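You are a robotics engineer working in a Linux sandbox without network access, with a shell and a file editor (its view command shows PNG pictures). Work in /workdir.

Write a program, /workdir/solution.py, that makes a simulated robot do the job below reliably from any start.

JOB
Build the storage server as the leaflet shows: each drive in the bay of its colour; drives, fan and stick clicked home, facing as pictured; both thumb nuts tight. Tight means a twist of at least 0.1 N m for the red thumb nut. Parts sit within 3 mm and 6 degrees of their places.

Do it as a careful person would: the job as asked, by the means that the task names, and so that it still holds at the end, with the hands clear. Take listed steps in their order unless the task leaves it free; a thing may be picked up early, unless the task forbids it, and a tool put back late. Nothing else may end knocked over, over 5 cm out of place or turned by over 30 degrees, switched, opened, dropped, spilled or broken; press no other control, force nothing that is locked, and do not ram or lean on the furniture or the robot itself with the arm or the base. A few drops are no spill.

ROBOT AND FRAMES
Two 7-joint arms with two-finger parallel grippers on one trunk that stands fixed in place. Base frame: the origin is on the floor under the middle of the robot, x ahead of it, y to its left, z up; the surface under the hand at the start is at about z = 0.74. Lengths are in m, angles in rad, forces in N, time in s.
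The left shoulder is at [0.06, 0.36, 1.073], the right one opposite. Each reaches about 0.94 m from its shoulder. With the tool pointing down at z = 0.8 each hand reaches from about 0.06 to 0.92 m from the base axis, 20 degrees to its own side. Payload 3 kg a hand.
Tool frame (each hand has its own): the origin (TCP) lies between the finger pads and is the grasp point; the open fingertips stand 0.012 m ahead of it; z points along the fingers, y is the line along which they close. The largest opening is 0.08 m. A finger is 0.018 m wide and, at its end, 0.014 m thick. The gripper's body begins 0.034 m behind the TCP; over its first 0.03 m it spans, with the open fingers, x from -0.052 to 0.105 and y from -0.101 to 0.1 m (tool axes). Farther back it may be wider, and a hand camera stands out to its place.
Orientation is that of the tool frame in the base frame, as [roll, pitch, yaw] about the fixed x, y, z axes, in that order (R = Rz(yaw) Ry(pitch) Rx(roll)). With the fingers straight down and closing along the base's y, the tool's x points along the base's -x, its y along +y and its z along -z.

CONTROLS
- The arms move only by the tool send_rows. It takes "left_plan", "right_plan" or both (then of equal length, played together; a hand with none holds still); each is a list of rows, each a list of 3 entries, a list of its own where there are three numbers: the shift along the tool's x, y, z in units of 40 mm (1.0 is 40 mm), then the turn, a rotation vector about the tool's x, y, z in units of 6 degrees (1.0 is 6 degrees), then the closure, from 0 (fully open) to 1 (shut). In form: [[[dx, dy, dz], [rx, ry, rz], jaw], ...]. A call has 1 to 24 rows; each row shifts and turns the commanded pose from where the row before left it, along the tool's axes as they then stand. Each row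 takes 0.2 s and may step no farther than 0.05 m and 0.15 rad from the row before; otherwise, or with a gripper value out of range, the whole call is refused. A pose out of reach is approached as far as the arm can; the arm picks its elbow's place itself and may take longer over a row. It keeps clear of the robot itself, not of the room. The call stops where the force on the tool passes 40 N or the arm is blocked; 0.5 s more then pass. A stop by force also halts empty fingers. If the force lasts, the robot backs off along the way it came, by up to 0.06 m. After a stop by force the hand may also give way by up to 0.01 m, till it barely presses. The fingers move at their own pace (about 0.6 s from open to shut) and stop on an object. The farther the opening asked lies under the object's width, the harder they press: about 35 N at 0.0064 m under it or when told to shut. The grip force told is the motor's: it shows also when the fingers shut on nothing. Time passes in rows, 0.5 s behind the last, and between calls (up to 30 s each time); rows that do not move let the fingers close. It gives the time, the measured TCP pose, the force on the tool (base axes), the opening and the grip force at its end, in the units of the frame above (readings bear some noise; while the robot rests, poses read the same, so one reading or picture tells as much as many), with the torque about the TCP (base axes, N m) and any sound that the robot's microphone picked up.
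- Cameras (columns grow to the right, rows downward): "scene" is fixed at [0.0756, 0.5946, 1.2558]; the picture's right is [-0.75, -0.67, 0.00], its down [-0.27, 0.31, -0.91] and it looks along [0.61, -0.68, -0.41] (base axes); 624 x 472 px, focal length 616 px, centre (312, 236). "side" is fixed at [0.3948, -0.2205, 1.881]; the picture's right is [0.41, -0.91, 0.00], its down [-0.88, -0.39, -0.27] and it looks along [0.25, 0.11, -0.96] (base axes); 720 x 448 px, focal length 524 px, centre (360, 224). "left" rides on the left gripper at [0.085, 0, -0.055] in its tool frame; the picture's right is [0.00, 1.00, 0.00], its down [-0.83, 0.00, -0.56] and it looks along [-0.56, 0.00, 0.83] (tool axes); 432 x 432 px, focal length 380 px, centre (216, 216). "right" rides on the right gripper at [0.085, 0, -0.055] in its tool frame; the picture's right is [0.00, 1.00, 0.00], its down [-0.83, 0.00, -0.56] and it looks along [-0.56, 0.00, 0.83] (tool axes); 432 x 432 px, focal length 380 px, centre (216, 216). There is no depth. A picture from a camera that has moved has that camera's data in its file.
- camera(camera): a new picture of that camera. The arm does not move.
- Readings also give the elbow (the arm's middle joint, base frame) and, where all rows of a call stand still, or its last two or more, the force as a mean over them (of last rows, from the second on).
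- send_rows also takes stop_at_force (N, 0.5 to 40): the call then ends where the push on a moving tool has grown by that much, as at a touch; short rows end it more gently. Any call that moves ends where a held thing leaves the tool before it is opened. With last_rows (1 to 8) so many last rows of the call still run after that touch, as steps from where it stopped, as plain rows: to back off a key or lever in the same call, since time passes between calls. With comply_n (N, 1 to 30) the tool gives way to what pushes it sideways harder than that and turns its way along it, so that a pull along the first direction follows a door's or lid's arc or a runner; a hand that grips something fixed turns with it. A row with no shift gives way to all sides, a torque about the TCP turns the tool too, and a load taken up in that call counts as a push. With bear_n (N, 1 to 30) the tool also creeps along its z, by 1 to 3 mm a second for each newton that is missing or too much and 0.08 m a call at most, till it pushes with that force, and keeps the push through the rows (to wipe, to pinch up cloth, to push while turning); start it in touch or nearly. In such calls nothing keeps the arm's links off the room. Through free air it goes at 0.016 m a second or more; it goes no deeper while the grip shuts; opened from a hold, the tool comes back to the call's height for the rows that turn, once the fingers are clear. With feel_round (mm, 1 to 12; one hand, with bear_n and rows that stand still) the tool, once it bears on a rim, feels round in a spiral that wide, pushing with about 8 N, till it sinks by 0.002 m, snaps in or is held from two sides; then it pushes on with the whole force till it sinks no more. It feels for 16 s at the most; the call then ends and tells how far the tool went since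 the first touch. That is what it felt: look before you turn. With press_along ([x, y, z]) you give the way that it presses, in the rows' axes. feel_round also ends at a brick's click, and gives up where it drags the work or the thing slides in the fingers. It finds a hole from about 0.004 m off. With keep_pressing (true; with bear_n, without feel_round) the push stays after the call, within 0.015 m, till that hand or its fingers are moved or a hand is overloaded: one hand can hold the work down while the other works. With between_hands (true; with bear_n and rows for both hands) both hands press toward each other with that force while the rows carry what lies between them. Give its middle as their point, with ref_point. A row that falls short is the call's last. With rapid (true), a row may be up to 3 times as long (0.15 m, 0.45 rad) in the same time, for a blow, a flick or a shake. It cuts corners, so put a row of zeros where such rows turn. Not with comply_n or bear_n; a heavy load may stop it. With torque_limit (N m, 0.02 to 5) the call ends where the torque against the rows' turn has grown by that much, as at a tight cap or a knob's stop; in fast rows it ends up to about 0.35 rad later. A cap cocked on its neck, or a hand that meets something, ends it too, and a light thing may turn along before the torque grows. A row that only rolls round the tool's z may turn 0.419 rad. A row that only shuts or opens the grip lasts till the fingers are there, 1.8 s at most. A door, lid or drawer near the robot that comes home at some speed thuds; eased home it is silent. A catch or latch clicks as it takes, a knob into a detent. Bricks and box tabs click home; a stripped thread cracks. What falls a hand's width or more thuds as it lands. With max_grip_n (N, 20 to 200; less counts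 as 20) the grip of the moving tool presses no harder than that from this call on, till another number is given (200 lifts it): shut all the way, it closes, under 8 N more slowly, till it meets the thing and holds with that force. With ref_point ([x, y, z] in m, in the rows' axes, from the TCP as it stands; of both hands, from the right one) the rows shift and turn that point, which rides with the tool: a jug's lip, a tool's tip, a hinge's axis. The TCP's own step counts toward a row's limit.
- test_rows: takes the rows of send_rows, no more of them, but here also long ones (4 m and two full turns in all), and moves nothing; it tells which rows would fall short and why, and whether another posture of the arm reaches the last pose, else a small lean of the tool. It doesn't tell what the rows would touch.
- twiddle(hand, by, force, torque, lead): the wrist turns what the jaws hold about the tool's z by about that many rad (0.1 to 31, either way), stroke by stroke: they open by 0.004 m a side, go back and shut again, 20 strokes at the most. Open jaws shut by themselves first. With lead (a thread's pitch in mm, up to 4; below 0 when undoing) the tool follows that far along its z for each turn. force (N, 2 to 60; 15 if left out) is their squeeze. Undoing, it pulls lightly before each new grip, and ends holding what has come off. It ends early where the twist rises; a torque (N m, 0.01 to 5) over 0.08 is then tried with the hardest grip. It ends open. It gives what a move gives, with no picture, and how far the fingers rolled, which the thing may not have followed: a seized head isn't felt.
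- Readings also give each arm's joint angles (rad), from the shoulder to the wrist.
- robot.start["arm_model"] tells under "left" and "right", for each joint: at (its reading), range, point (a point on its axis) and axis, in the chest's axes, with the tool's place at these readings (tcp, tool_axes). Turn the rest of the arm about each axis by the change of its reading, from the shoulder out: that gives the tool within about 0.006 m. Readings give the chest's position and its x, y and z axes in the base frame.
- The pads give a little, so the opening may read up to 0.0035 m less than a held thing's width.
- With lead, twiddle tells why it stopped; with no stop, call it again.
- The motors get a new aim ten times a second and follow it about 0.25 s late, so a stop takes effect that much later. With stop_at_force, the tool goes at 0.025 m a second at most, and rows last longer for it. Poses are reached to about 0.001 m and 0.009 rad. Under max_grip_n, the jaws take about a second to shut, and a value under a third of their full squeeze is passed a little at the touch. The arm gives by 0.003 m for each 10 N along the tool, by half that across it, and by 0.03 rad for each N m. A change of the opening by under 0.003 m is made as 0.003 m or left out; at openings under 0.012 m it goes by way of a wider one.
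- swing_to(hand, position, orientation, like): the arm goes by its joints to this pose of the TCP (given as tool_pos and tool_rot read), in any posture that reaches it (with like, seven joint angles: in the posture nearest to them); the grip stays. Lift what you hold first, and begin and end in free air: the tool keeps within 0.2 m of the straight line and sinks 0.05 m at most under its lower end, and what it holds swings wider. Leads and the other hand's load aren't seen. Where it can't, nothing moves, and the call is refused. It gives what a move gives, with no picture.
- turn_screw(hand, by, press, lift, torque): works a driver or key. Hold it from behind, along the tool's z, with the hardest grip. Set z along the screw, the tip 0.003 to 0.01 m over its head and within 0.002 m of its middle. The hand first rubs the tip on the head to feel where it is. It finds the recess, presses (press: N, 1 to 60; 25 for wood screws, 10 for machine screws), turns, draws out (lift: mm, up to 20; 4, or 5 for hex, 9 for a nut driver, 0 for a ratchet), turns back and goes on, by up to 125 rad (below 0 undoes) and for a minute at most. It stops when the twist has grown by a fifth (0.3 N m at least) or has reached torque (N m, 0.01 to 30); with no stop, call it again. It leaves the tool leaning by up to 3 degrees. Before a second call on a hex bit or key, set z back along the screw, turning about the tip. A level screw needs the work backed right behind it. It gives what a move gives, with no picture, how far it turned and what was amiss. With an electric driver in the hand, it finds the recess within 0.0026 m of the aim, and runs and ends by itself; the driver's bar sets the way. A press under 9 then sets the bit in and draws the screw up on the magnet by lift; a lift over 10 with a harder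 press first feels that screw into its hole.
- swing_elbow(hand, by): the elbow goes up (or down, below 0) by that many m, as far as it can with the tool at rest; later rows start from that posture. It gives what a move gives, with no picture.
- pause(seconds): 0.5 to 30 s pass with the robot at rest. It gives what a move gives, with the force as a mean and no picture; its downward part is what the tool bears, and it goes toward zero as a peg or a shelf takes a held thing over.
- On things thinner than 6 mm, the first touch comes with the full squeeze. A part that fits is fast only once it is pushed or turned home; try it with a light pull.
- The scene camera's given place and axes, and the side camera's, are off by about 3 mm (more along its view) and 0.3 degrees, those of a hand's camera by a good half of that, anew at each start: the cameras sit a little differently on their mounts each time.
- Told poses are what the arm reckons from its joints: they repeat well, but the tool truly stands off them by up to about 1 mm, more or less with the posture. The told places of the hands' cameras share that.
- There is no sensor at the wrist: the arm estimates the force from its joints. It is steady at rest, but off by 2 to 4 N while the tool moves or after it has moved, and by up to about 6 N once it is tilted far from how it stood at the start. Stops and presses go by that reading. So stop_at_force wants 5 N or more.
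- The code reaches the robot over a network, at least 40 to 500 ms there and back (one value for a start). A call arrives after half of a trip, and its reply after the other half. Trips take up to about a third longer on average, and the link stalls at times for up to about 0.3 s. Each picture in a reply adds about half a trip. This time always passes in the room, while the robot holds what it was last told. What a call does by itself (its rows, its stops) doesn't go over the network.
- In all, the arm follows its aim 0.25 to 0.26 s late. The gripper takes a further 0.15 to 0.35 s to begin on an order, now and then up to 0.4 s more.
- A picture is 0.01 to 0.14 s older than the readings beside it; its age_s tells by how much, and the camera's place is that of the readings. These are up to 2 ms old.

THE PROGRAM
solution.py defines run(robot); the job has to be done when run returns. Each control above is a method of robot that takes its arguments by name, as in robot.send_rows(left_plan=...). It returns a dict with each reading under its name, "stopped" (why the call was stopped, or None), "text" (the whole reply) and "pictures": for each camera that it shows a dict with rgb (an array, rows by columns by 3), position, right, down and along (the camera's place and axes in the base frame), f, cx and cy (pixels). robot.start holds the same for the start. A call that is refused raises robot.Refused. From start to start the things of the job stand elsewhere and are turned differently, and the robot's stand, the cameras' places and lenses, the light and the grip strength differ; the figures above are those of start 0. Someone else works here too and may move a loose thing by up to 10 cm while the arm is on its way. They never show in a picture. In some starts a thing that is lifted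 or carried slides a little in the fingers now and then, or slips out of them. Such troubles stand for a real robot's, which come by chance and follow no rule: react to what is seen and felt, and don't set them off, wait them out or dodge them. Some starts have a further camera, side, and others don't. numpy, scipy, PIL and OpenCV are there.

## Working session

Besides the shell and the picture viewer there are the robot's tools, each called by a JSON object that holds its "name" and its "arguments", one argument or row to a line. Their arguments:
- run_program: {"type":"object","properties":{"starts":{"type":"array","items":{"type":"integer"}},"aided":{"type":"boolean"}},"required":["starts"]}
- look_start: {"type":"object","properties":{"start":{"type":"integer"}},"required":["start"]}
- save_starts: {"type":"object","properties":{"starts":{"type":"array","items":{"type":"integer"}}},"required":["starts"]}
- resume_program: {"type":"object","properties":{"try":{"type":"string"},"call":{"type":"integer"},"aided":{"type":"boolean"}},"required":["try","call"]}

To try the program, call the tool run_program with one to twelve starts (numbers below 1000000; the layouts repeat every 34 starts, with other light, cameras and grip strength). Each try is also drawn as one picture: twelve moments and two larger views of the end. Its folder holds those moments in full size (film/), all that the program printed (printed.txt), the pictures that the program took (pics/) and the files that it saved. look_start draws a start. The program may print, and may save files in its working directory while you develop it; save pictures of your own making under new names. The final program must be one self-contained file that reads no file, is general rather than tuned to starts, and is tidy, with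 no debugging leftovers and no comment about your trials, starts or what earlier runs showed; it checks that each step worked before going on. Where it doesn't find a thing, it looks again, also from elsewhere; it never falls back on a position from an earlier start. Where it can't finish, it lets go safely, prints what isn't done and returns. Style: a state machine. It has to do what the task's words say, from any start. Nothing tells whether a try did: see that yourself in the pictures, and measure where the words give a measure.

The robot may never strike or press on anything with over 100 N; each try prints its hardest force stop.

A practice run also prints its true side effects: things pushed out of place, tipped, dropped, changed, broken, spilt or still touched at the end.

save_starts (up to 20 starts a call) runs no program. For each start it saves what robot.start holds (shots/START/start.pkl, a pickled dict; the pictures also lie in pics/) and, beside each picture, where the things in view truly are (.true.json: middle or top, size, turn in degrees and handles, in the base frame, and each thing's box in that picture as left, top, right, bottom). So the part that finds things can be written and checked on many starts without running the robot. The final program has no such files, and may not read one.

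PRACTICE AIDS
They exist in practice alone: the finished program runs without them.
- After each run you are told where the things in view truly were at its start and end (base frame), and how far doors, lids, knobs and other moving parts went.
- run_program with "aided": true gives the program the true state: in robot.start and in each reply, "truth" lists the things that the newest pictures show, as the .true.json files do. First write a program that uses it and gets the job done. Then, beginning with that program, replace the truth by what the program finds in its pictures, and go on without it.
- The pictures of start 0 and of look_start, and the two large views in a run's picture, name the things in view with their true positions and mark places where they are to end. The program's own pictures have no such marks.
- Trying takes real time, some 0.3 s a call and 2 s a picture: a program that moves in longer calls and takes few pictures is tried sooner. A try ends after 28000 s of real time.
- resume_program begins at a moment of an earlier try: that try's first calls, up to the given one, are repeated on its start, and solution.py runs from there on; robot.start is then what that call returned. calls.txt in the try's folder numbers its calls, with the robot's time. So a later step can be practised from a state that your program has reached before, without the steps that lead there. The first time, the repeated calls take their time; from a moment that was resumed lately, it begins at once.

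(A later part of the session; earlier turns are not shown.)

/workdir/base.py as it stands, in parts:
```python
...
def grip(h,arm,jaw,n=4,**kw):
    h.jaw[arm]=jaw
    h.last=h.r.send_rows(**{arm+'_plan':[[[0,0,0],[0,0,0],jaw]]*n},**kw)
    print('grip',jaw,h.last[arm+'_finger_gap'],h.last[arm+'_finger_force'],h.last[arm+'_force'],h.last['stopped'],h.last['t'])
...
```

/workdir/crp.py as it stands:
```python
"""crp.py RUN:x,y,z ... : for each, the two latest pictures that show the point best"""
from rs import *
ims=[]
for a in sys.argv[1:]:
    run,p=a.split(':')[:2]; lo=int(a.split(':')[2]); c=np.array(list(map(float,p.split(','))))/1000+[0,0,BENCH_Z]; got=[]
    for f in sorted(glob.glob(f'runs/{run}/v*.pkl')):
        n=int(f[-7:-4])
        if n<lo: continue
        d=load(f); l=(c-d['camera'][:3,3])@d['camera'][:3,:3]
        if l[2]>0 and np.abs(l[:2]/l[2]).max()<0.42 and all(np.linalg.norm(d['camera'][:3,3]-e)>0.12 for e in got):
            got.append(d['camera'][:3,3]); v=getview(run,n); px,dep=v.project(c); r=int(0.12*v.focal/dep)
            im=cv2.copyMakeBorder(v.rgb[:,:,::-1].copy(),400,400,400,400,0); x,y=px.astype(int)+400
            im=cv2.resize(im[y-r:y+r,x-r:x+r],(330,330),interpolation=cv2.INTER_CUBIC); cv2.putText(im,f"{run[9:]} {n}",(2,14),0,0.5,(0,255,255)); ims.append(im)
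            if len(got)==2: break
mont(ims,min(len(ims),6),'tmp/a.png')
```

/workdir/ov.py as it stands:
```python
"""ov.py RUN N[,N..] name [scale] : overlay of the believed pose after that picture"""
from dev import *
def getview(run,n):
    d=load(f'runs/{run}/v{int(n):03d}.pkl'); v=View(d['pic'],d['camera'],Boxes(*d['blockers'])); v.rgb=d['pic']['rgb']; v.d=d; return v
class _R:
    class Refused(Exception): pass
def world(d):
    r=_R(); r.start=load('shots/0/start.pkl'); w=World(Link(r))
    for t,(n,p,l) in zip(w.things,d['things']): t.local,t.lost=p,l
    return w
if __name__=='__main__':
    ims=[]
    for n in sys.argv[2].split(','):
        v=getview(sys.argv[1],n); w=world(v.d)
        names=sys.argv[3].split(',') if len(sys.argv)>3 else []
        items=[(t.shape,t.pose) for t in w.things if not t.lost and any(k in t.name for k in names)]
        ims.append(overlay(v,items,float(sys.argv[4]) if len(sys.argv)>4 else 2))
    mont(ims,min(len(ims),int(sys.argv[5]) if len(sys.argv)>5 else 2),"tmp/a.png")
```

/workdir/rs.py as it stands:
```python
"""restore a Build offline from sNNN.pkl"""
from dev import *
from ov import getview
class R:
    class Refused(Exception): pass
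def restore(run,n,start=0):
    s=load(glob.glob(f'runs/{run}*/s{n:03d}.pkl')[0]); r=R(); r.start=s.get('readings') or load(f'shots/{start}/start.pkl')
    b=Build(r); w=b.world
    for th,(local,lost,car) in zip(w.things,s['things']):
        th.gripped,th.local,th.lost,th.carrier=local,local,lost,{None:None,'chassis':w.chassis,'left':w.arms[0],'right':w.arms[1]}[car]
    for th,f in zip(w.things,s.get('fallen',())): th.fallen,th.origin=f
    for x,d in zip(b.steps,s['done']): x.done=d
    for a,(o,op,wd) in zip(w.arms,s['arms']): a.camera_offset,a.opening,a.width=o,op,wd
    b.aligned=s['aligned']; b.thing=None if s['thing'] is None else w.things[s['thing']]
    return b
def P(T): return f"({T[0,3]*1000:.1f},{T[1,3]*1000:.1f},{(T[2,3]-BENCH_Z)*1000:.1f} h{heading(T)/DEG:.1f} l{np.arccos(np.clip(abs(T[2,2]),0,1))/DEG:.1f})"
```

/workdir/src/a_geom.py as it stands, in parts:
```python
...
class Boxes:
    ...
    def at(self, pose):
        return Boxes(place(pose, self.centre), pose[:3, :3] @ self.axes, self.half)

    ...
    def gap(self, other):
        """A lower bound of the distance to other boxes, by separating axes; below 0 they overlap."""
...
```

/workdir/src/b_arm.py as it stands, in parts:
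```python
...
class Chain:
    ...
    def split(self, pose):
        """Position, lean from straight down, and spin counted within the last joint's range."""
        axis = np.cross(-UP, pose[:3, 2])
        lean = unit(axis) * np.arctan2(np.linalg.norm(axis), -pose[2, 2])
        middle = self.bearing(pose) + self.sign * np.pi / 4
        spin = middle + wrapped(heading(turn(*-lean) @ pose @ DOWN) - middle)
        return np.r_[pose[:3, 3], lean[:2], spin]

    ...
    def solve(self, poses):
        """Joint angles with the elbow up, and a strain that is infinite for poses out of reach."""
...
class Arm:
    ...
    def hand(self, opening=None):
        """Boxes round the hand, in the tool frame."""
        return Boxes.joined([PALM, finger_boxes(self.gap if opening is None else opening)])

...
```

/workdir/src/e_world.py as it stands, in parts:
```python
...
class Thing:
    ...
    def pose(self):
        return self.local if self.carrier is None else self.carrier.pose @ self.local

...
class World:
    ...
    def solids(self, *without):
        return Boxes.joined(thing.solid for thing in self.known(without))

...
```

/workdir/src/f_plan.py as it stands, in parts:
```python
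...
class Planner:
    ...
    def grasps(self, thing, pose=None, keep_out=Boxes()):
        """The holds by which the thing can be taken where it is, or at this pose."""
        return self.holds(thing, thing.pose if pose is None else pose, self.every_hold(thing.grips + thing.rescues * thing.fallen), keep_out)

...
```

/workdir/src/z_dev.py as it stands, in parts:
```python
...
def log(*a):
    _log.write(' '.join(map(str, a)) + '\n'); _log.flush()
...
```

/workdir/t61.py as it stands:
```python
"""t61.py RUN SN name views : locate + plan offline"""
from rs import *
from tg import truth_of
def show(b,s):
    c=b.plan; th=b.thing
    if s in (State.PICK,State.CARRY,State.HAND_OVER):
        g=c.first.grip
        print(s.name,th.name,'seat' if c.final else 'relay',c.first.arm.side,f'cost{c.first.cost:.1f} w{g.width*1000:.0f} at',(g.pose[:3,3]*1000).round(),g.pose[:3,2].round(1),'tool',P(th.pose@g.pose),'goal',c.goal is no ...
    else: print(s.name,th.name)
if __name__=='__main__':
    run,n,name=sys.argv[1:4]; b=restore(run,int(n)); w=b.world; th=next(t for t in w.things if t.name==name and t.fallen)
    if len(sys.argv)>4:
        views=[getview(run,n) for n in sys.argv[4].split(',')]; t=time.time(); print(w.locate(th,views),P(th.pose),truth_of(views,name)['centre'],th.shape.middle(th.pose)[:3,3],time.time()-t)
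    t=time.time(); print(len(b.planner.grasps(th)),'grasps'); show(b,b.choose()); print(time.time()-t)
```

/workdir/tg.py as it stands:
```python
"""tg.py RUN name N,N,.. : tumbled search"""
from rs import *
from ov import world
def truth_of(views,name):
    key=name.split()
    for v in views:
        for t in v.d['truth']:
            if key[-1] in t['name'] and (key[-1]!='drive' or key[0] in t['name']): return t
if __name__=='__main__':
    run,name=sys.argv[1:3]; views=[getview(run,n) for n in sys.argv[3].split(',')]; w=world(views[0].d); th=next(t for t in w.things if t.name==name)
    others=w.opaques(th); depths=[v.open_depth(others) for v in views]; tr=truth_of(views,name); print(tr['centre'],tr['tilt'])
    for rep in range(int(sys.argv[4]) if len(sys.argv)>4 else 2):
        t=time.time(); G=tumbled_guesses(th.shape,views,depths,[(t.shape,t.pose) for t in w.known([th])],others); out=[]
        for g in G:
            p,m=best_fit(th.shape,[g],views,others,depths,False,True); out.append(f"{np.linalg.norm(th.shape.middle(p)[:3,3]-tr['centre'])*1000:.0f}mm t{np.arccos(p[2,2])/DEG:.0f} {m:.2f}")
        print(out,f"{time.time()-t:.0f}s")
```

```bash
cd /workdir && cat L.sh; echo; n=$(grep -n "panel is not home" runs/038_start1067/log.txt | head -1 | cut -d: -f1); sed -n "$((n-42)),$((n+32))p" runs/038_start1067/log.txt | cut -c1-210
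```

```text
#!/bin/bash
# L.sh RUN LINEFROM LINETO [width]
sed -n "$2,$3p" runs/$1*/log.txt | sed "s/{'stop_at_force': \([0-9]*\)}/f\1/; s/stopped in row \([0-9]*\) ([a-z]* hand): the force on the tool ch[a-z]* by/STOP\1/; s/ as much as was asked.*got//; s/; the commanded pose is now the measured one//; s/, 'press_along': \[[^]]*\]//; s/ [0-9.]*s$//; s/|\? \?hardest press of base, trunk or arm so far: [0-9]* N//; s/  */ /g; s/\[ /[/g" | grep -v "picture [lr]" | cut -c1-${4:-170}

CHOOSE 
   plan side panel seat right cost0.07 tool(634.0,-443.8,100.3 h-90.2 l0.1) goal(671.2,-77.2,28.5 h-89.7 l0.2)  1.6s
PICK side panel
   #236 t666 r 17  p[ 636.6 -444.   187.6] F[ 1.2  0.  -0.6] gap23.0/0 
   #237 picture right
      refine panel rack 0.68  (608.9,-367.8,0.3 h-89.9 l0.1) d[-4.  -1.   0.1][-0.1 -0.   0.2] 0.3s
      locate side panel True  (633.3,-367.8,4.3 h-89.9 l0.1) d[-4.1 -1.   0. ][-0.1 -0.   0.2] 0.5s
   #238 t669 r 6 {'stop_at_force': 10} p[ 633.9 -439.4  139.9] F[ 1.5  0.3 -0.7] gap23.0/0 
   #239 picture right
      refine panel rack 0.6  (608.1,-370.3,0.3 h-89.8 l0.1) d[ 2.4 -0.8  0. ][ 0.  -0.   0.2] 0.3s
      locate side panel True  (632.5,-370.2,4.3 h-89.8 l0.1) d[ 2.4 -0.8  0. ][ 0.  -0.   0.2] 0.4s
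   #240 t672 r 6 {'stop_at_force': 10} p[ 633.3 -441.7  101.6] F[ 1.   0.2 -0.5] gap23.0/0 
   #241 t673 r 2  p[ 633.5 -441.7  101.7] F[ 2.   0.2 -0.5] gap2.6/31 
   #242 t676 r 8 {'stop_at_force': 25} p[ 633.6 -441.8  112.2] F[ 0.6  0.4 -1.8] gap2.6/31 
CARRY side panel
   #243 t679 r 14  p[ 633.1 -441.9  272.3] F[ 0.5  0.9 -1.5] gap2.6/31 
   #244 t682 r 10  p[ 670.7 -148.6  273.4] F[ 1.5 -0.4 -1.6] gap2.6/31 
   #245 picture right
      gauge side panel 0.74  (669.4,-77.0,176.0 h-89.6 l0.0) d[-0.   0.1 -0. ][-0.3 -0.  -0.3] 0.1s
      refine chassis 0.54  (616.9,-77.5,1.1 h-89.7 l0.1) d[-0.2 -1.3  0.5][-0.   0.1 -0. ] 0.4s
   #246 t688 r 13 {'stop_at_force': 8} p[ 671.6 -149.4  148.1] F[ 1.3  0.1 -1.1] gap2.6/31 
   #247 picture right
      gauge side panel 0.85  (671.9,-77.9,51.1 h-90.3 l0.0) d[-0.   1.6 -0. ][ 0.3  0.  -0.8] 0.1s
      refine chassis 0.57  (617.3,-77.5,0.6 h-89.7 l0.1) d[-0.   0.4 -0.5][-0.   0.1 -0.1] 0.4s
INSERT side panel
   #248 t694 r 24 {'stop_at_force': 20} p[ 669.4 -146.7  145. ] F[ 2.3 -0.5  2. ] gap2.6/31 
   #249 t698 r 17 {'stop_at_force': 20} p[ 671.1 -145.8  132.2] F[0.2 1.  0.1] gap2.6/31 
   #250 t700 r 7 {'stop_at_force': 9} p[ 671.2 -149.2  127.2] F[ 1.2 -0.6  0.6] gap2.6/30 stopped in row 7 (right hand): the force on the tool changed by as much as was asked; the commanded pose now lies on the
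   #251 t702 r 2  p[ 670.1 -149.9  127.3] F[ 1.2  0.6 -0.9] gap12.6/0 
   #252 t704 r 8  p[ 670.1 -149.3  186.2] F[-0.4  0.  -1.1] gap12.6/0 
TAMP side panel
   #253 t706 r 4  p[670.1 -77.  187. ] F[ 1.7 -1.  -1.3] gap0.0/24 
   #254 t708 r 6 {'stop_at_force': 8} p[671.1 -77.5 150.5] F[ 0.2 -0.1  2.8] gap0.0/25 
   #255 t710 r 12 {'stop_at_force': 14} p[671.2 -77.  150.7] F[ 1.9 -0.8  0.2] gap0.0/24 stopped in row 9 (right hand): the force on the tool changed by as much as was asked; the commanded pose now lies on the 
   #256 t713 r 8  p[670.5 -77.  186.7] F[ 1.  -0.5 -1.5] gap0.0/24 
CHECK side panel
TAMP side panel
   #257 t714 r 2  p[670.2 -76.8 187.2] F[ 0.9  0.6 -0.9] gap0.0/24 
   #258 t716 r 6 {'stop_at_force': 8} p[671.5 -77.7 150.9] F[ 1.4 -1.8  4. ] gap0.0/25 
   #259 t719 r 12 {'stop_at_force': 14} p[671.3 -77.  150.8] F[1.3 1.3 0.4] gap0.0/24 stopped in row 10 (right hand): the force on the tool changed by as much as was asked; the commanded pose now lies on the ro
   #260 t721 r 8  p[669.4 -76.7 186.4] F[ 0.4  0.1 -0.4] gap0.0/24 
CHECK side panel
TROUBLE the side panel is not home
RECOVER side panel
CHOOSE 
   plan side panel seat right cost0.77 tool(670.8,-149.2,124.5 h-89.7 l15.0) goal(670.4,-77.2,28.5 h-89.7 l0.1)  2.6s
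PICK side panel
   #261 t724 r 4  p[ 671.3 -149.4  190.1] F[1.4 0.9 0. ] gap23.0/0 
   #262 picture right
      locate side panel True  (670.4,-77.2,28.5 h-89.7 l0.1) d[0. 0. 0.][0. 0. 0.] 0.0s
   #263 t726 r 5 {'stop_at_force': 10} p[ 670.5 -149.2  163.3] F[ 0.9  0.  -0.4] gap23.0/0 
   #264 picture right
      locate side panel True  (670.4,-77.2,28.5 h-89.7 l0.1) d[0. 0. 0.][0. 0. 0.] 0.0s
   #265 t729 r 6 {'stop_at_force': 10} p[ 671.1 -148.8  124.8] F[ 1.4  0.9 -0.3] gap23.0/0 
   #266 t730 r 2  p[ 671.1 -148.8  124.8] F[ 1.7  0.8 -0.2] gap3.0/31 
   #267 t732 r 8 {'stop_at_force': 25} p[ 671.4 -148.8  136.4] F[ 1.9  1.8 -2.8] gap3.0/31 
REGRIP side panel
   #268 t735 r 12  p[ 670.6 -149.   271.1] F[ 0.9  1.  -2.3] gap3.0/31 
   #269 t741 r 12 {'stop_at_force': 8} p[ 680.6 -149.   154.2] F[ 1.3  0.7 -1.6] gap3.0/30 
   #270 t746 r 19 {'stop_at_force': 14} p[ 679.9 -148.3  124.3] F[ 0.7 -0.3  4.2] gap3.0/31 
   #271 t748 r 2  p[ 679.8 -148.3  124.4] F[ 1.5 -0.1 -1.6] gap13.0/0 
   #272 t749 r 3 {'stop_at_force': 8} p[ 680.  -149.4  121.3] F[ 1.  -0.3 -1.8] gap13.0/0 
   #273 t750 r 2  p[ 680.  -149.4  121.3] F[ 1.  -0.3 -1.6] gap3.0/31 
   #274 t753 r 13  p[ 679.  -150.5  268. ] F[ 0.8  1.1 -2.7] gap3.0/31 
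CHOOSE 
   plan side panel seat right cost0.00 tool(679.0,-150.5,268.0 h-89.8 l15.2) goal(670.4,-77.2,28.5 h-89.7 l0.1)  0.3s
CARRY side panel
   #275 t754 r 2  p[ 670.8 -149.6  267.9] F[ 1.1  0.5 -2.6] gap3.0/31 
   #276 picture right
      gauge side panel 0.75  (671.1,-77.2,175.9 h-90.3 l0.0) d[-0.   0.4 -0. ][-0.2 -0.  -0.6] 0.2s
      refine chassis 0.57  (617.1,-77.4,1.1 h-89.7 l0.2) d[-0.  -0.2  0.6][-0.1 -0.  -0. ] 0.9s
   #277 t761 r 13 {'stop_at_force': 8} p[ 670.6 -149.7  143.9] F[ 1.2 -0.8 -2.3] gap3.0/31 
   #278 picture right
      gauge side panel 0.88  (670.5,-77.8,51.4 h-90.2 l0.0) d[-0.   0.7 -0. ][ 0.1  0.  -0.3] 0.1s
      refine chassis 0.65  (617.3,-77.5,0.7 h-89.7 l0.1) d[ 0.   0.1 -0.4][0. 0. 0.] 0.3s
```

```bash
cd /workdir && n=$(grep -n "#278 picture" runs/038_start1067/log.txt | cut -d: -f1); ./L.sh 038_start1067 $((n+3)) $((n+34)); python ov.py 038_start1067 247,262,264,278 "chassis,side" 1.9 2
```

```text
INSERT side panel
 #279 t767 r 24 f20 p[669.9 -148.7 142.2] F[3.6 -1.8 2.2] gap3.0/31 
 #280 t769 r 20 f20 p[672.2 -148.9 141.6] F[1.7 -1.5 0.6] gap3.0/31 STOP10
 #281 t772 r 15 f9 p[671.3 -149.1 134.4] F[1.7 -0.2 -1. ] gap3.0/31 STOP10
REGRIP side panel
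 #282 t775 r 12 p[670.8 -150.5 269.2] F[1.4 -0.4 -1.9] gap3.0/31 
 #283 t781 r 12 f8 p[680.3 -148.6 151.6] F[2.1 0.3 -1.9] gap3.0/31 
 #284 t785 r 20 f14 p[680.5 -148.4 121.9] F[0.6 -0.9 5.4] gap3.0/32 
 #285 t787 r 2 p[680.4 -148.4 121.9] F[1.6 -0.9 -1.4] gap13.0/0 
 #286 t788 r 3 f8 p[679.2 -149.9 117.7] F[1.9 0.7 -1.3] gap12.8/0 
 #287 t790 r 2 p[679.2 -150.3 117.5] F[1.2 -0.3 -0.5] gap3.0/31 
 #288 t793 r 13 p[679.2 -149.9 263.8] F[1.1 0. -1.3] gap3.0/32 
CHOOSE 
TROUBLE no way to move the side panel
RECOVER side panel
CHOOSE 
TROUBLE no way to move the side panel
RECOVER side panel
CHOOSE 
TROUBLE no way to move the side panel
RECOVER side panel
CHOOSE 
TROUBLE no way to move the side panel
RECOVER side panel
CHOOSE 
TROUBLE no way to move the side panel
RECOVER side panel
CHOOSE 
TROUBLE no way to move the side panel
RECOVER side panel
CHOOSE 
TROUBLE no way to move the side panel
```

View /workdir/tmp/a.png

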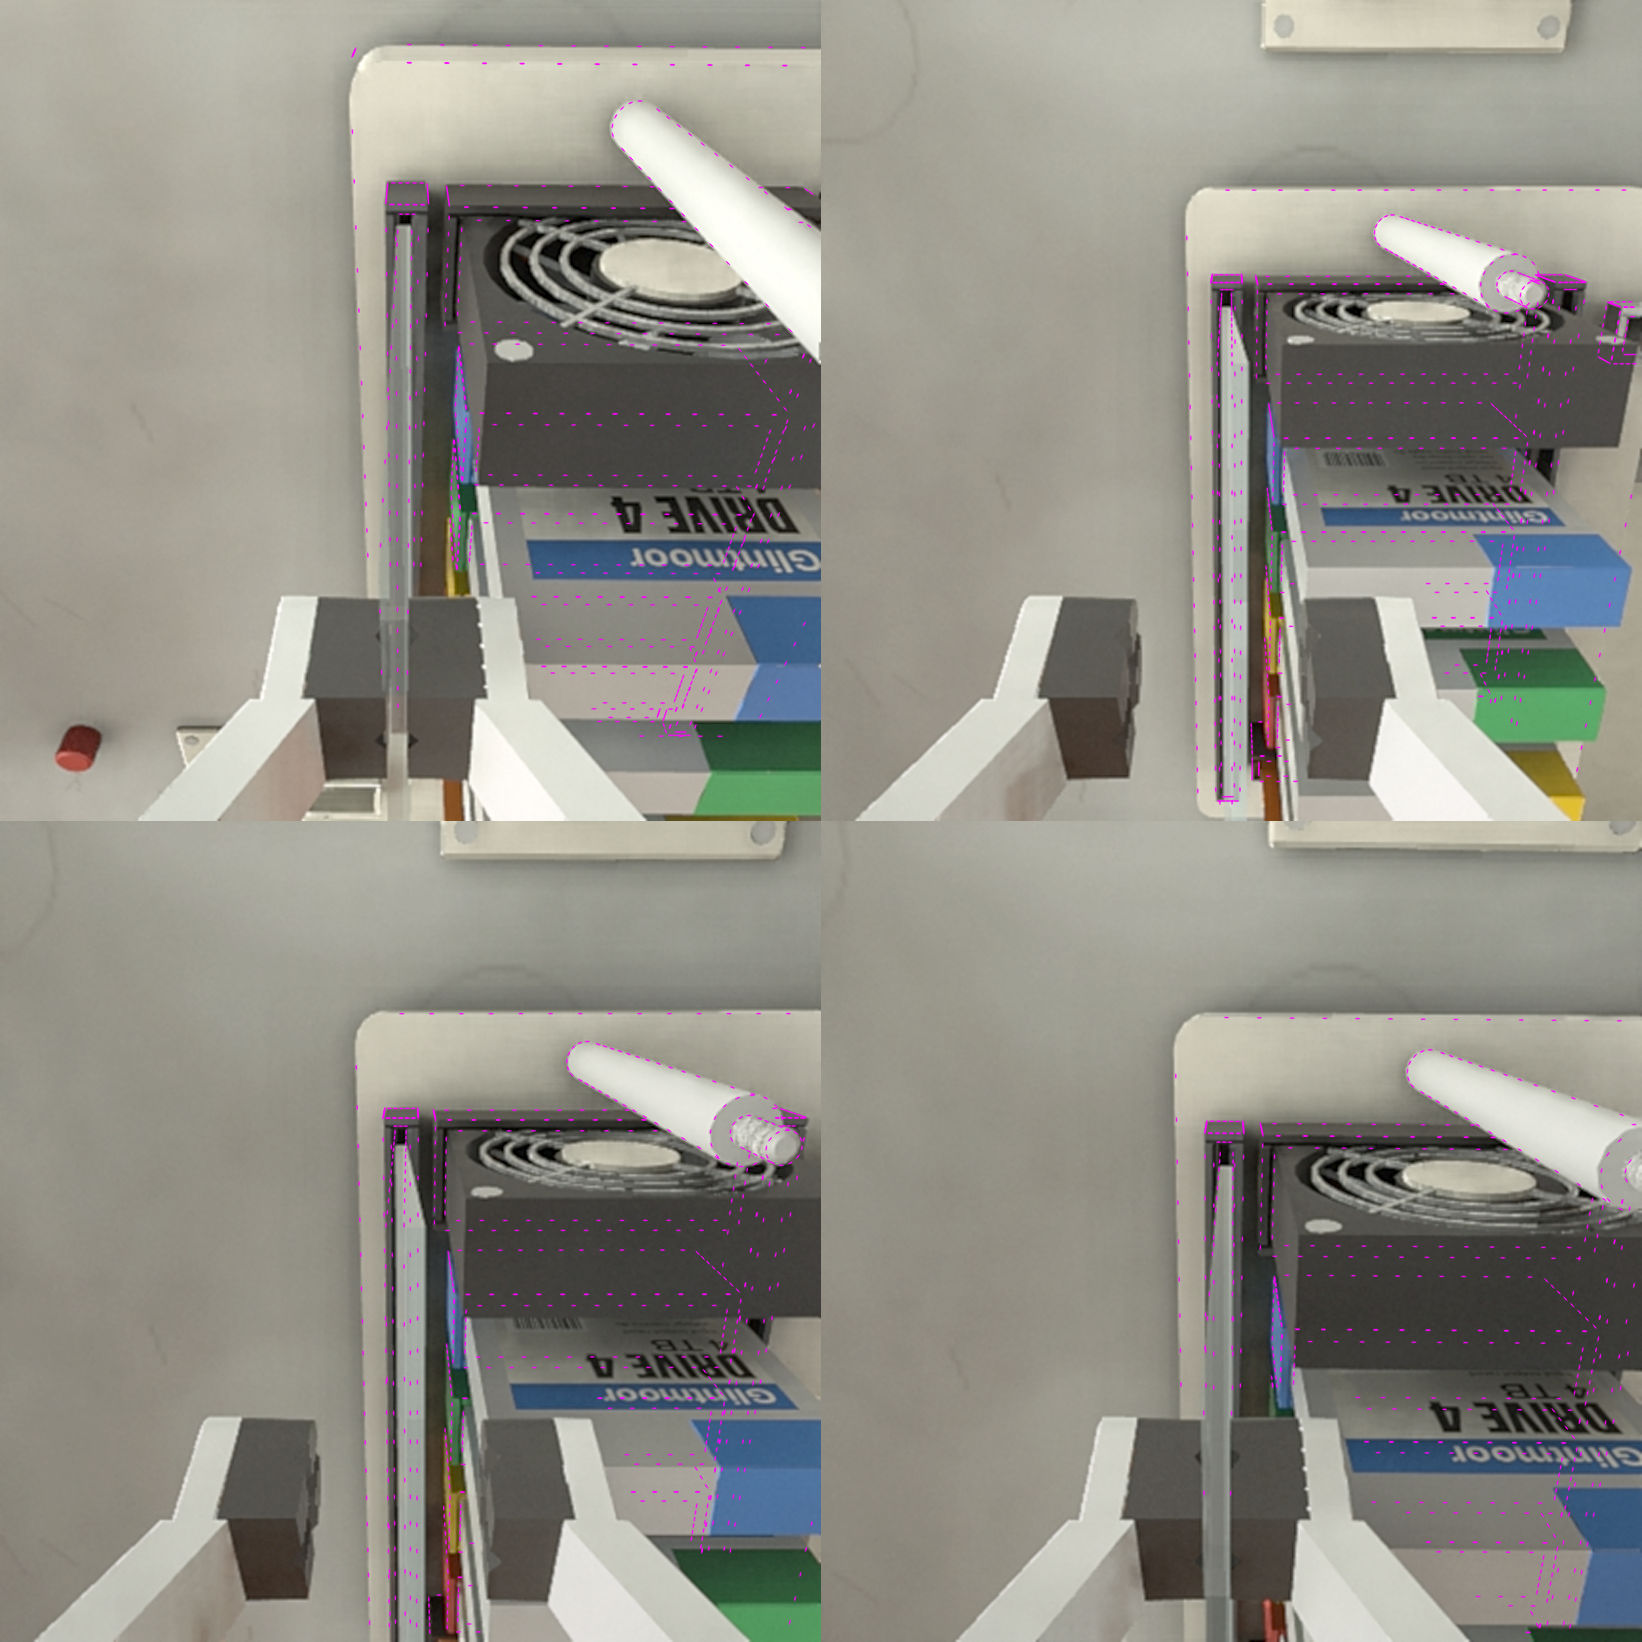

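```bash
cd /workdir && cat > t62.py <<'E'
import glob,re,sys
for f in sorted(glob.glob(f'runs/{sys.argv[1]}_*/log.txt')):
    L=open(f).read().split('\n')
    for i,l in enumerate(L):
        if l.startswith('INSERT side panel'):
            j=max(k for k in range(i) if L[k].startswith('   plan side panel')); seg=L[j:i]
            g=[re.findall(r'-?[\d.]+',x.split(' d')[1])[:6] for x in seg if 'gauge side' in x]
            c=[re.findall(r'-?[\d.]+',x.split(' d')[1])[5] for x in seg if 'refine chassis' in x]
            m=re.search(r'seat (\w).*tool\(([^)]*)\) goal\(([\d.]+),',L[j]); 
            nxt=[x.split()[0] for x in L[i+1:i+22] if x[:1].isupper()][:3]
            ins=[re.search(r'p\[ *[-\d.]+ +[-\d.]+ +([-\d.]+)',x).group(1)+('!' if 'stopped' in x else '') for x in L[i+1:i+4] if 'p[' in x]
            print(f[5:8],f.split('start')[1][:-8].ljust(4),m.group(1),m.group(2).split()[1:],m.group(3)[:3],'yaw',[x[5] for x in g],'roll',[x[3] for x in g],'ch',c,ins,'' if nxt==['TAMP','CHECK','CHOOSE'] else nxt)
E
python t62.py '03[3578]' | sed "s/'//g"
```

```text
035 108  r [h-89.9, l0.1] 678 yaw [0.5, -0.6] roll [-0.3, 0.2] ch [0.1, -0.1] [142.5, 130.2, 124.7] 
035 108  r [h-89.9, l0.1] 571 yaw [0.4, -0.1] roll [0.1, -0.2] ch [0.1, -0.] [141.3, 130., 125.5] 
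035 110  r [h-90.3, l0.1] 672 yaw [-0.2, -0.4] roll [-0.1, 0.] ch [-0.3, 0.] [140.7, 129.2, 124.2] 
035 110  r [h-90.3, l0.1] 566 yaw [0.5, 0.4] roll [0.2, -0.2] ch [0.1, -0.1] [143.9, 131.2, 124.5] 
035 83   r [h-90.0, l0.2] 668 yaw [0., -0.2] roll [-0.1, 0.2] ch [-0.1, 0.] [142.1, 130.8, 123.7] 
035 83   r [h-90.0, l0.1] 561 yaw [0., 0.] roll [0.1, -0.1] ch [0., 0.] [141.1, 131.1, 124.3!] 
035 84   r [h-90.1, l0.2] 720 yaw [0.2, -0.3] roll [-0., 0.1] ch [-0.1, -0.] [140.9, 129.8, 123.8] 
035 84   r [h-90.1, l0.1] 615 yaw [-0.2, 0.1] roll [0., -0.] ch [0.1, -0.] [142.6, 130.8, 125.3] 
035 88   r [h-90.1, l0.1] 670 yaw [-0.4, -0.2] roll [-0.2, 0.2] ch [-0.2, -0.] [141.5, 130.6, 123.7] 
035 88   r [h-90.1, l0.1] 565 yaw [-0.2, 0.4] roll [-0.1, 0.3] ch [-0., 0.] [142.8, 130.9, 125.5] 
035 90   r [h-90.1, l0.0] 722 yaw [0.2, -0.3] roll [-0.1, 0.3] ch [0.1, -0.] [141.6, 138.8, 139.!] [REGRIP, CHOOSE, CARRY]
035 90   r [h-89.5, l1.0] 721 yaw [-0.2, 0.] roll [-0.2, 0.1] ch [0., -0.] [139.9, 127.7, 122.4] 
035 90   r [h-90.1, l0.1] 615 yaw [0.3, -0.2] roll [-0., -0.] ch [0., 0.] [142.4, 131.7, 125.9] 
035 91   r [h-90.1, l0.1] 721 yaw [-0.2, -0.] roll [-0., 0.1] ch [-0.1, -0.] [141.2, 129.7, 123.6] 
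035 91   r [h-90.1, l0.1] 615 yaw [-0., -0.3] roll [0.1, -0.1] ch [0., -0.] [141.9, 129.8, 123.9] 
035 93   r [h-90.0, l0.2] 717 yaw [-0.3, 0.2] roll [0., 0.1] ch [0., 0.] [141.7, 130.6, 123.5] 
035 93   r [h-90.0, l0.1] 612 yaw [-0.5, 0.5] roll [0.1, 0.1] ch [-0.1, -0.1] [143.5, 131.1, 124.7] 
037 1021 r [h-90.0, l0.1] 719 yaw [-0.4, -0.] roll [-0.2, 0.2] ch [-0.2, 0.] [141.6, 130.1, 126.1!] [TAMP, CHECK, TAMP]
037 1022 r [h-90.3, l0.2] 669 yaw [-0.5, -0.2] roll [-0.2, 0.3] ch [-0.2, -0.1] [141.8, 130.6, 125.] 
037 1022 r [h-90.3, l0.1] 563 yaw [0.3, -0.2] roll [-0.1, 0.] ch [0.1, -0.] [141.1, 129.5, 124.4] 
037 1024 r [h-90.2, l0.1] 670 yaw [-0.3, -0.2] roll [-0.5, 0.2] ch [-0.1, 0.1] [142., 130.3, 124.2] 
037 1024 r [h-90.2, l0.1] 564 yaw [-0.2, 0.1] roll [-0.3, -0.] ch [0., -0.] [141.2, 130., 124.2!] 
037 1026 r [h-89.6, l0.1] 676 yaw [-0.1, 0.1] roll [-0., 0.1] ch [0.1, 0.] [141.7, 130.1, 124.3] 
037 1026 r [h-89.6, l0.1] 571 yaw [-0.1, 0.1] roll [0., 0.] ch [0., -0.] [142.1, 130.8, 124.8] 
037 1035 r [h-89.8, l0.0] 666 yaw [-0.3, -0.1] roll [0., 0.1] ch [0., 0.] [142.2, 130.2, 124.6] 
037 1035 r [h-89.8, l0.0] 561 yaw [0.2, -0.2] roll [0.1, 0.] ch [0., 0.] [140.8, 130.3, 125.6] 
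037 1041 r [h-90.2, l0.1] 716 yaw [0.4, -0.5] roll [-0.2, 0.1] ch [0., -0.] [144.2, 130.9, 124.4] 
037 1041 r [h-90.2, l0.2] 609 yaw [0.2, -0.6] roll [-0., -0.1] ch [-0.3, 0.3] [142.9, 130.2, 124.4] 
037 1045 r [h-90.0, l0.1] 719 yaw [-0.5, 0.4] roll [-0.1, 0.1] ch [-0.2, -0.2] [143.5, 130.7, 124.8] 
037 1045 r [h-90.0, l0.1] 611 yaw [-0.1, 0.1] roll [-0.1, 0.] ch [0.2, -0.] [142., 130., 125.] 
037 1047 r [h-90.0, l0.3] 665 yaw [0.2, -0.3] roll [-0.1, 0.1] ch [-0.3, 0.1] [141.5, 130.1, 124.1] 
037 1047 r [h-90.0, l0.2] 560 yaw [0.1, -0.] roll [0., -0.] ch [-0., 0.1] [141.6, 130.9, 125.1!] 
037 1048 r [h-90.0, l0.1] 663 yaw [-0.2, 0.1] roll [-0.1, 0.3] ch [-0.1, 0.] [142.5, 130.2, 124.4] 
037 1048 r [h-90.0, l0.1] 557 yaw [0.2, -0.1] roll [0.1, -0.] ch [-0., 0.1] [141.4, 130.2, 125.] 
038 1061 r [h-90.1, l0.1] 671 yaw [0.1, 0.2] roll [-0.3, 0.1] ch [0., -0.] [142.6, 131.1, 124.6] 
038 1061 r [h-90.1, l0.0] 565 yaw [0.4, -0.] roll [-0.2, -0.2] ch [0., -0.1] [142.8, 130.7, 125.5] 
038 1065 r [h-90.0, l0.1] 669 yaw [0., -0.2] roll [-0.1, 0.1] ch [0.1, -0.1] [141., 130.6, 123.5] 
038 1065 r [h-90.0, l0.0] 562 yaw [0.5, -0.2] roll [0., -0.] ch [0.1, 0.] [143.7, 131.8, 124.8] 
038 1067 r [h-90.2, l0.1] 671 yaw [-0.3, -0.8] roll [-0.3, 0.3] ch [-0., -0.1] [145., 132.2, 127.2!] [TAMP, CHECK, TAMP]
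038 1067 r [h-89.8, l15.2] 670 yaw [-0.6, -0.3] roll [-0.2, 0.1] ch [-0., 0.] [142.2, 141.6!, 134.4!] [REGRIP, CHOOSE, TROUBLE]
038 1071 r [h-90.0, l0.1] 718 yaw [-0.1, -0.2] roll [-0.1, 0.1] ch [-0.4, 0.3] [141.7, 131., 125.4] 
038 1071 r [h-90.0, l0.1] 613 yaw [0.3, -0.] roll [-0., -0.] ch [0.1, -0.] [142.9, 130.3, 125.4] 
```

```bash
cd /workdir && ./L.sh 038_start1072 205 226; echo ------; ./L.sh 038_start1070 262 305; echo -----; for s in 1071 1065; do n=$(grep -n "nut is not home" runs/038_start$s/log.txt | head -1 | cut -d: -f1); ./L.sh 038_start$s $((n-14)) $n 200; echo; done; python crp.py 038_start1072:669,64,62:114 038_start1070:747,-14,40:150 038_start1061:573,77,10:323
```

```text
 #123 t401 r 24 p[511.6 -341.9 399.9] F[1.8 -0.5 -1.3] gap80.1/0 
 #124 t404 r 14 p[547.8 -250.2 411. ] F[0.3 0.8 -0.1] gap80.1/0 
 #126 t407 r 8 p[576.9 -463.9 411.8] F[1.6 0.4 -1.6] gap80.1/0 
 locate green drive True [0.23, 0.69, 0.28, 0.4, 0.35, 0.33, 0.0, 0.31, 0.31, 0.22, 0.25, 0.75] (650.0,65.6,16.2 h-89.7 l18.8) d[-1.5 -9.1 -96.2][-18.5 0.5 0.2]
CHOOSE 
 plan green drive seat left cost1.23 tool(677.7,65.4,97.6 h95.3 l23.7) goal(668.4,-143.8,29.1 h-87.4 l0.1) 
PICK green drive
 #128 t433 r 24 p[489.7 -488.8 390.4] F[2. -0.8 -0.6] gap80.1/0 
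 #129 t436 r 11 p[449.6 -500. 380.3] F[2.6 -1.1 0.3] gap80.1/0 
 #130 t440 l 19 p[676.6 65.6 203.6] F[-1.6 -0.3 -0.1] gap80.1/0 
 locate green drive True [0.79, 0.51, 0.28, 0.41, 0.25, 0.45, 0.33, 0.3, 0.38, 0.39, 0.0] (651.7,65.1,15.8 h-89.7 l18.3) d[0.5 1.8 0.2][0.4 -0.3 -0.1]
 #132 t449 l 8 f10 p[678.9 65. 137.6] F[-1.8 0.5 0.3] gap80.1/0 
 locate green drive True [0.77, 0.3, 0.09, 0.04, 0.25, 0.37, 0.0, 0.26, 0.31, 0.28, 0.22] (652.0,65.3,15.5 h-89.5 l18.3) d[-0.2 0.3 -0.2][0.1 0.2 0.2]
 #134 t457 l 6 f10 p[680.5 64.3 125. ] F[-1.5 -0.2 3.3] gap80.1/0 STOP5
TROUBLE the left hand met something on its way down
RECOVER green drive
 #135 t459 l 9 p[679.9 64.6 204.3] F[-0.5 -2.8 0.9] gap80.1/0 
CHOOSE 
------
 #170 t595 r 8 p[578.6 -414.2 461.5] F[-0.7 -0.3 2.6] gap79.9/0 
 locate yellow drive True [0.17, 0.26, 0.24, 0.4, 0.2, 0.25, 0.25, 0.23, 0.39, 0.0, 0.32, 0.69] (709.3,-1.8,67.0 h178.3 l53.9) d[0.3 43.4 -108.3][-82.8 100.3 34.3]
CHOOSE 
DRAG yellow drive
 #172 t622 r 18 p[744.7 -11.8 190.5] F[-1.3 -2.2 1.5] gap0.0/20 
 #173 t628 r 10 f8 p[744.9 -13. 96. ] F[-1.5 -1.1 1.4] gap0.0/20 
 #174 t631 r 12 f6 p[745.3 -12.8 80.7] F[0. -0.5 2.3] gap0.0/19 
 #175 t634 r 10 f25 p[784.8 -12.2 78.1] F[-1.5 0.6 1.2] gap0.0/20 
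 #176 t637 r 11 p[784.5 -12.6 189. ] F[-1.8 -1.5 0.2] gap0.0/19 
 locate yellow drive True [0.83, 0.3, 0.37, 0.67, 0.32, 0.25, 0.33, 0.2, 0.5, 0.28, 0.33] (708.0,-2.5,69.9 h177.6 l54.1) d[-1.5 -1.3 -2.6][0.5 -0.2 0.4]
CHOOSE 
DRAG yellow drive
 #178 t647 r 2 p[743.4 -14.7 189. ] F[-2. -2.9 1.8] gap0.0/19 
 #179 t652 r 10 f8 p[744. -13.1 98.2] F[-2.6 -1.8 1.4] gap0.0/19 
 #180 t656 r 12 f6 p[744.1 -13.7 83.6] F[-1.2 -0.9 2.7] gap0.0/19 
 #181 t659 r 10 f25 p[783.4 -13.2 81.5] F[-0.9 -1.2 0.9] gap0.0/20 
 #182 t662 r 11 p[783.8 -14.1 187.4] F[-1.8 -1. 1.1] gap0.0/19 
 locate yellow drive True [0.83, 0.3, 0.38, 0.66, 0.33, 0.26, 0.34, 0.07, 0.69, 0.0, 0.0] (707.9,-2.5,70.3 h177.6 l54.2) d[-0.3 -0.1 -0.2][-0. -0. 0.]
CHOOSE 
DRAG yellow drive
 #184 t671 r 3 p[744.1 -13.5 189.2] F[-1.7 -1.1 4.6] gap0.0/19 
 #185 t676 r 10 f8 p[743.5 -14.2 98.1] F[-0.6 -0.8 2. ] gap0.0/19 
 #186 t680 r 12 f6 p[743.6 -14.2 83.4] F[-0.7 -2.6 1.8] gap0.0/19 
 #187 t683 r 10 f25 p[783.7 -13.7 81.3] F[-1.3 -2.2 1.4] gap0.0/20 
 #188 t686 r 11 p[783.5 -13.6 187.8] F[-1.1 -0.2 1.3] gap0.0/20 
 locate yellow drive True [0.84, 0.31, 0.38, 0.66, 0.31, 0.26, 0.27, 0.21, 0.67, 0.23, 0.0] (708.1,-2.5,70.3 h177.6 l54.2) d[-0.1 0.1 0.1][-0. -0. 0.]
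CHOOSE 
DRAG yellow drive
 #190 t696 r 2 p[744. -13.5 189.3] F[0.8 -1.9 1.6] gap0.0/19 
 #191 t701 r 10 f8 p[744. -14. 98.2] F[-3.3 -1.8 1.5] gap0.0/19 
 #192 t704 r 12 f6 p[743.7 -14.1 83.6] F[-1.3 -0.9 1.3] gap0.0/20 
 #193 t707 r 10 f25 p[782.8 -14.1 80.7] F[1.4 -0.1 1.4] gap0.0/20 
 #194 t710 r 11 p[782.9 -13.9 188.8] F[-0.8 -0.7 0.7] gap0.0/19 
 locate yellow drive True [0.83, 0.28, 0.38, 0.69, 0.31, 0.28, 0.33, 0.2, 0.71, 0.32, 0.0] (708.2,-2.7,70.3 h177.7 l54.2) d[-0.1 -0.2 0.1][0. 0. -0.1]
CHOOSE 
DRAG yellow drive
 #196 t720 r 2 p[744.1 -14.1 188.3] F[-1.3 -2.2 1.7] gap0.0/19 
 #197 t724 r 10 f8 p[744.9 -14. 98. ] F[-2.5 -1.2 0.4] gap0.0/20 
-----
 refine chassis 0.24 (666.6,-181.1,-0.1 h-91.5 l0.1) d[0.2 -0.2 -1.2][-0. -0.1 0.2]
INSERT thumb nut
 #306 t841 r 11 f9 p[664.6 -298.6 153.7] F[0.2 1. 0.7] gap17.2/19 STOP10
SCREW thumb nut
 #307 t901 r twiddle {'by': 20, 'force': 15, 'torque': 0.2, 'lead': 0.8} p[662.8 -297.2 150.9] F[1.4 0.3 -2. ] gap28.1/0 fingers rolled: 17.628 | strokes: 7
 #308 t961 r twiddle {'by': 20, 'force': 15, 'torque': 0.2, 'lead': 0.8} p[662.5 -298.5 148.7] F[0.2 -0.1 -0.7] gap28.1/0 fingers rolled: 15.708 | strokes: 6
 #309 t1048 r twiddle {'by': 20, 'force': 15, 'torque': 0.2, 'lead': 0.8} p[662.4 -298. 148.8] F[-0.6 -0.6 -1.6] gap28.1/0 fingers rolled: 14.504 | strokes: 9
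 #310 t1119 r twiddle {'by': 20, 'force': 15, 'torque': 0.2, 'lead': 0.8} p[661.8 -298.6 149.6] F[0.7 1.1 -1.1] gap28.1/0 fingers rolled: 17.802 | strokes: 7
 #311 t1182 r twiddle {'by': 20, 'force': 15, 'torque': 0.2, 'lead': 0.8} p[661.2 -297.7 149.9] F[0.4 -1.7 0. ] gap28.1/0 fingers rolled: 9.442 | strokes: 7
 #312 t1244 r twiddle {'by': 20, 'force': 15, 'torque': 0.2, 'lead': 0.8} p[661.3 -298.1 150.5] F[0.6 0.1 -1.1] gap28.1/0 fingers rolled: 8.378 | strokes: 7
 #313 t1246 r 8 p[660.9 -298.2 186.9] F[0.8 0.4 -2.8] gap28.1/0 
CHECK thumb nut
 locate thumb nut True [0.75, 0.0, 0.0, 0.0, 0.0, 0.0, 0.0, 0.0, 0.0, 0.0, 0.0, 0.0, 0.0, 0.0, 0.0, 0.0, 0.0, 0.0, 0.0, 0.0, 0.0, 0.0, 0.0, 0.0, 0.0, 0.0, 0.0, 0.0, 0.0, 0.76, 0.66, 0.55, 0.46, 0.52, 
TROUBLE the thumb nut is not home

 refine chassis 0.37 (615.9,-26.0,-0.3 h-90.0 l0.2) d[1.2 0.4 -0.7][0.1 -0.1 -0.8]
INSERT thumb nut
 #351 t1282 r 11 f9 p[615.8 91.3 154.9] F[1.1 0.1 2.8] gap17.3/20 STOP8
SCREW thumb nut
 #352 t1344 r twiddle {'by': 20, 'force': 15, 'torque': 0.2, 'lead': 0.8} p[615.2 91.7 152.2] F[-0.1 -0.7 -0.8] gap28.2/0 fingers rolled: 17.628 | strokes: 7
 #353 t1404 r twiddle {'by': 20, 'force': 15, 'torque': 0.2, 'lead': 0.8} p[615. 91.4 150.2] F[-1.6 0.3 -0.5] gap28.2/0 fingers rolled: 15.708 | strokes: 6
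 #354 t1473 r twiddle {'by': 20, 'force': 15, 'torque': 0.2, 'lead': 0.8} p[614.6 91.2 149.4] F[0.2 1.4 1.8] gap28.2/0 fingers rolled: 11.624 | strokes: 7
 #355 t1540 r twiddle {'by': 20, 'force': 15, 'torque': 0.2, 'lead': 0.8} p[614.5 91.5 149.6] F[-0.8 0.1 1.6] gap27.5/0 fingers rolled: 14.504 | strokes: 7
 #356 t1608 r twiddle {'by': 20, 'force': 15, 'torque': 0.2, 'lead': 0.8} p[613.9 91.9 148.2] F[-1.5 0.2 0.8] gap28.6/0 fingers rolled: 15.708 | strokes: 6
 #357 t1671 r twiddle {'by': 20, 'force': 15, 'torque': 0.2, 'lead': 0.8} p[613.4 91.5 148.2] F[1.9 -0.8 -0.1] gap28.2/0 fingers rolled: 10.455 | strokes: 6
 #358 t1673 r 8 p[613.9 91.4 187.8] F[-0.9 -0.3 -1.1] gap31.3/0 
CHECK thumb nut
 locate thumb nut True [0.8, 0.0, 0.42, 0.38, 0.42, 0.36, 0.36, 0.37, 0.39, 0.43, 0.4, 0.37, 0.39, 0.16, 0.0, 0.0, 0.0, 0.0, 0.0, 0.0, 0.0, 0.0, 0.0, 0.0, 0.0, 0.0, 0.0, 0.0, 0.0, 0.8, 0.69, 0.49, 0.4
TROUBLE the thumb nut is not home
```

View /workdir/tmp/a.png

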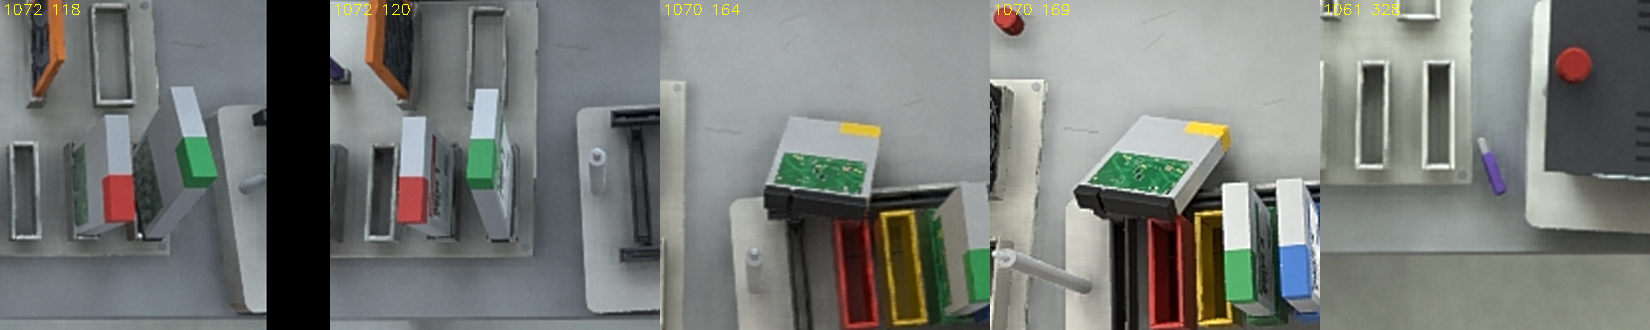

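```bash
cd /workdir && for s in 1071 1065; do n=$(grep -n "nut is not home" runs/038_start$s/log.txt | head -1 | cut -d: -f1); sed -n "$n,$((n+22))p" runs/038_start$s/log.txt | grep "twiddle\|^PICK\|^SCREW" | cut -c1-250; done; grep -h twiddle runs/03[578]_*/log.txt | sed 's/.*gap[0-9./]* //' | sed 's/| hardest.*//' | awk '{printf "%s; ", $3"/"$6 (NF>6? " "$8" "$9" "$10" "$11" "$12"\n":"")}' | cut -c1-150 | head -70
```

```text
PICK thumb nut
SCREW thumb nut
   #323 t1332 r twiddle {'by': 20, 'force': 15, 'torque': 0.2, 'lead': 0.8} p[ 660.8 -299.5  148.9] F[-0.8  0.7 -0.6] gap28.1/0 fingers rolled: 13.701 | strokes: 8 | stopped: the twist at the wrist rose to the torque asked for
PICK thumb nut
SCREW thumb nut
   #369 t1771 l twiddle {'by': 20, 'force': 15, 'torque': 0.2, 'lead': 0.8} p[612.5  91.7 150.9] F[ 0.6 -0.2  0.9] gap28.2/0 fingers rolled: 12.322 | strokes: 8
   #370 t1837 l twiddle {'by': 20, 'force': 15, 'torque': 0.2, 'lead': 0.8} p[612.7  91.9 152.8] F[1.4 0.9 0. ] gap28.2/0 fingers rolled: 12.671 | strokes: 6
   #371 t1908 l twiddle {'by': 20, 'force': 15, 'torque': 0.2, 'lead': 0.8} p[611.1  92.5 153.2] F[ 1.8 -0.2 -1.9] gap27.9/0 fingers rolled: 8.709 | strokes: 9 | stopped: the twist at the wrist rose to the torque asked for
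1.92/2 stopped: the grip shut on
; 17.279/7; 15.708/6; 6.964/5 stopped: the twist at the
; 18.326/7; 15.708/6; 8.011/5 stopped: the twist at the
; 17.802/7; 15.708/6; 7.575/5 stopped: the twist at the
; 17.977/7; 15.708/6; 15.708/6; 12.584/6; 13.614/8; 1.99/5 stopped: the twist at the
; 18.85/7; 15.708/6; 7.889/5 stopped: the twist at the
; 19.548/7; 15.708/6; 2.67/3 stopped: the twist at the
; 17.977/7; 15.708/6; 5.009/4 stopped: the twist at the
; 17.977/7; 15.533/6; 11.153/6 stopped: the twist at the
; 19.373/7; 15.708/6; 15.708/6; 15.708/6; 8.255/7 stopped: the twist at the
; 1.571/2 stopped: the grip shut on
; 16.755/6; 16.406/6; 4.538/4 stopped: the twist at the
; 19.199/7; 15.708/6; 4.8/4 stopped: the twist at the
; 17.104/6; 15.708/6; 7.959/8; 0.035/2 stopped: the twist at the
; 17.104/6; 15.708/6; 4.538/5 stopped: the twist at the
; 18.5/7; 15.708/6; 4.765/4 stopped: the twist at the
; 18.675/7; 15.708/6; 11.798/6; 1.117/4 stopped: the twist at the
; 17.279/7; 15.708/6; 12.619/8; 14.294/9; 2.199/3 stopped: the twist at the
; 17.802/7; 15.708/6; 10.699/7; 9.564/7 stopped: the twist at the
; 17.628/7; 15.708/6; 8.744/5 stopped: the twist at the
; 19.199/7; 15.708/6; 7.505/5 stopped: the twist at the
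; 17.453/7; 15.708/6; 5.568/8 stopped: the twist at the
; 19.199/7; 15.708/6; 9.879/8 stopped: the twist at the
; 17.802/7; 16.232/6; 4.695/7 stopped: the twist at the
; 17.977/7; 15.708/6; 12.584/7; 8.343/7; 10.001/7 stopped: the twist at the
; 17.628/7; 15.708/6; 6.929/5 stopped: the twist at the
; 19.548/7; 15.708/6; 2.67/3 stopped: the twist at the
; 19.199/7; 15.708/6; 10.838/6 stopped: the twist at the
; 19.199/7; 15.708/6; 4.224/4 stopped: the twist at the
; 17.977/7; 15.708/6; 13.718/7 stopped: the twist at the
; 17.628/7; 15.708/6; 11.624/7; 14.504/7; 15.708/6; 10.455/6; 12.322/8; 12.671/6; 8.709/9 stopped: the twist at the
; 17.628/7; 15.708/6; 14.504/9; 17.802/7; 9.442/7; 8.378/7; 13.701/8 stopped: the twist at the
; 19.722/7; 15.708/6; 5.707/6 stopped: the twist at the
; 
```

```bash
cd /workdir && cat > tmp/d.py <<'E'
from t61 import *
b=restore('038_start1070',170); w=b.world; th=w.drives[2]; print(P(th.pose), th.fallen)
H=b.planner.grasps(th); print(len(H))
for h in H[:8]: print(h.arm.side,round(h.cost,1),h.grip.width,(h.grip.pose[:3,3]*1000).round(),h.grip.pose[:3,2].round(1),P(th.pose@h.grip.pose))
obs=w.solids(th)
for g in th.rescues:
    T=th.pose@g.pose
    if T[2,2]<-0.9 and g.width>0.05: print((g.pose[:3,3]*1000).round(),P(T),[round(w.arms[0].hand(g.release).at(T).gap(o.solid)*1000) for o in (w.bench,w.chassis,*w.drives[:2],w.leaflet,w.rack)],[a.chain.solve([T])[1].round(1) for a in w.arms])
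E
PYTHONPATH=$PYTHONPATH:. python tmp/d.py
```

```text
Traceback (most recent call last):
  File "/workdir/tmp/d.py", line 2, in <module>
    b=restore('038_start1070',170); w=b.world; th=w.drives[2]; print(P(th.pose), th.fallen)
  File "/workdir/rs.py", line 7, in restore
    s=load(glob.glob(f'runs/{run}*/s{n:03d}.pkl')[0]); r=R(); r.start=s.get('readings') or load(f'shots/{start}/start.pkl')
           ~~~~~~~~~~~~~~~~~~~~~~~~~~~~~~~~~~~~~~^^^
IndexError: list index out of range
```

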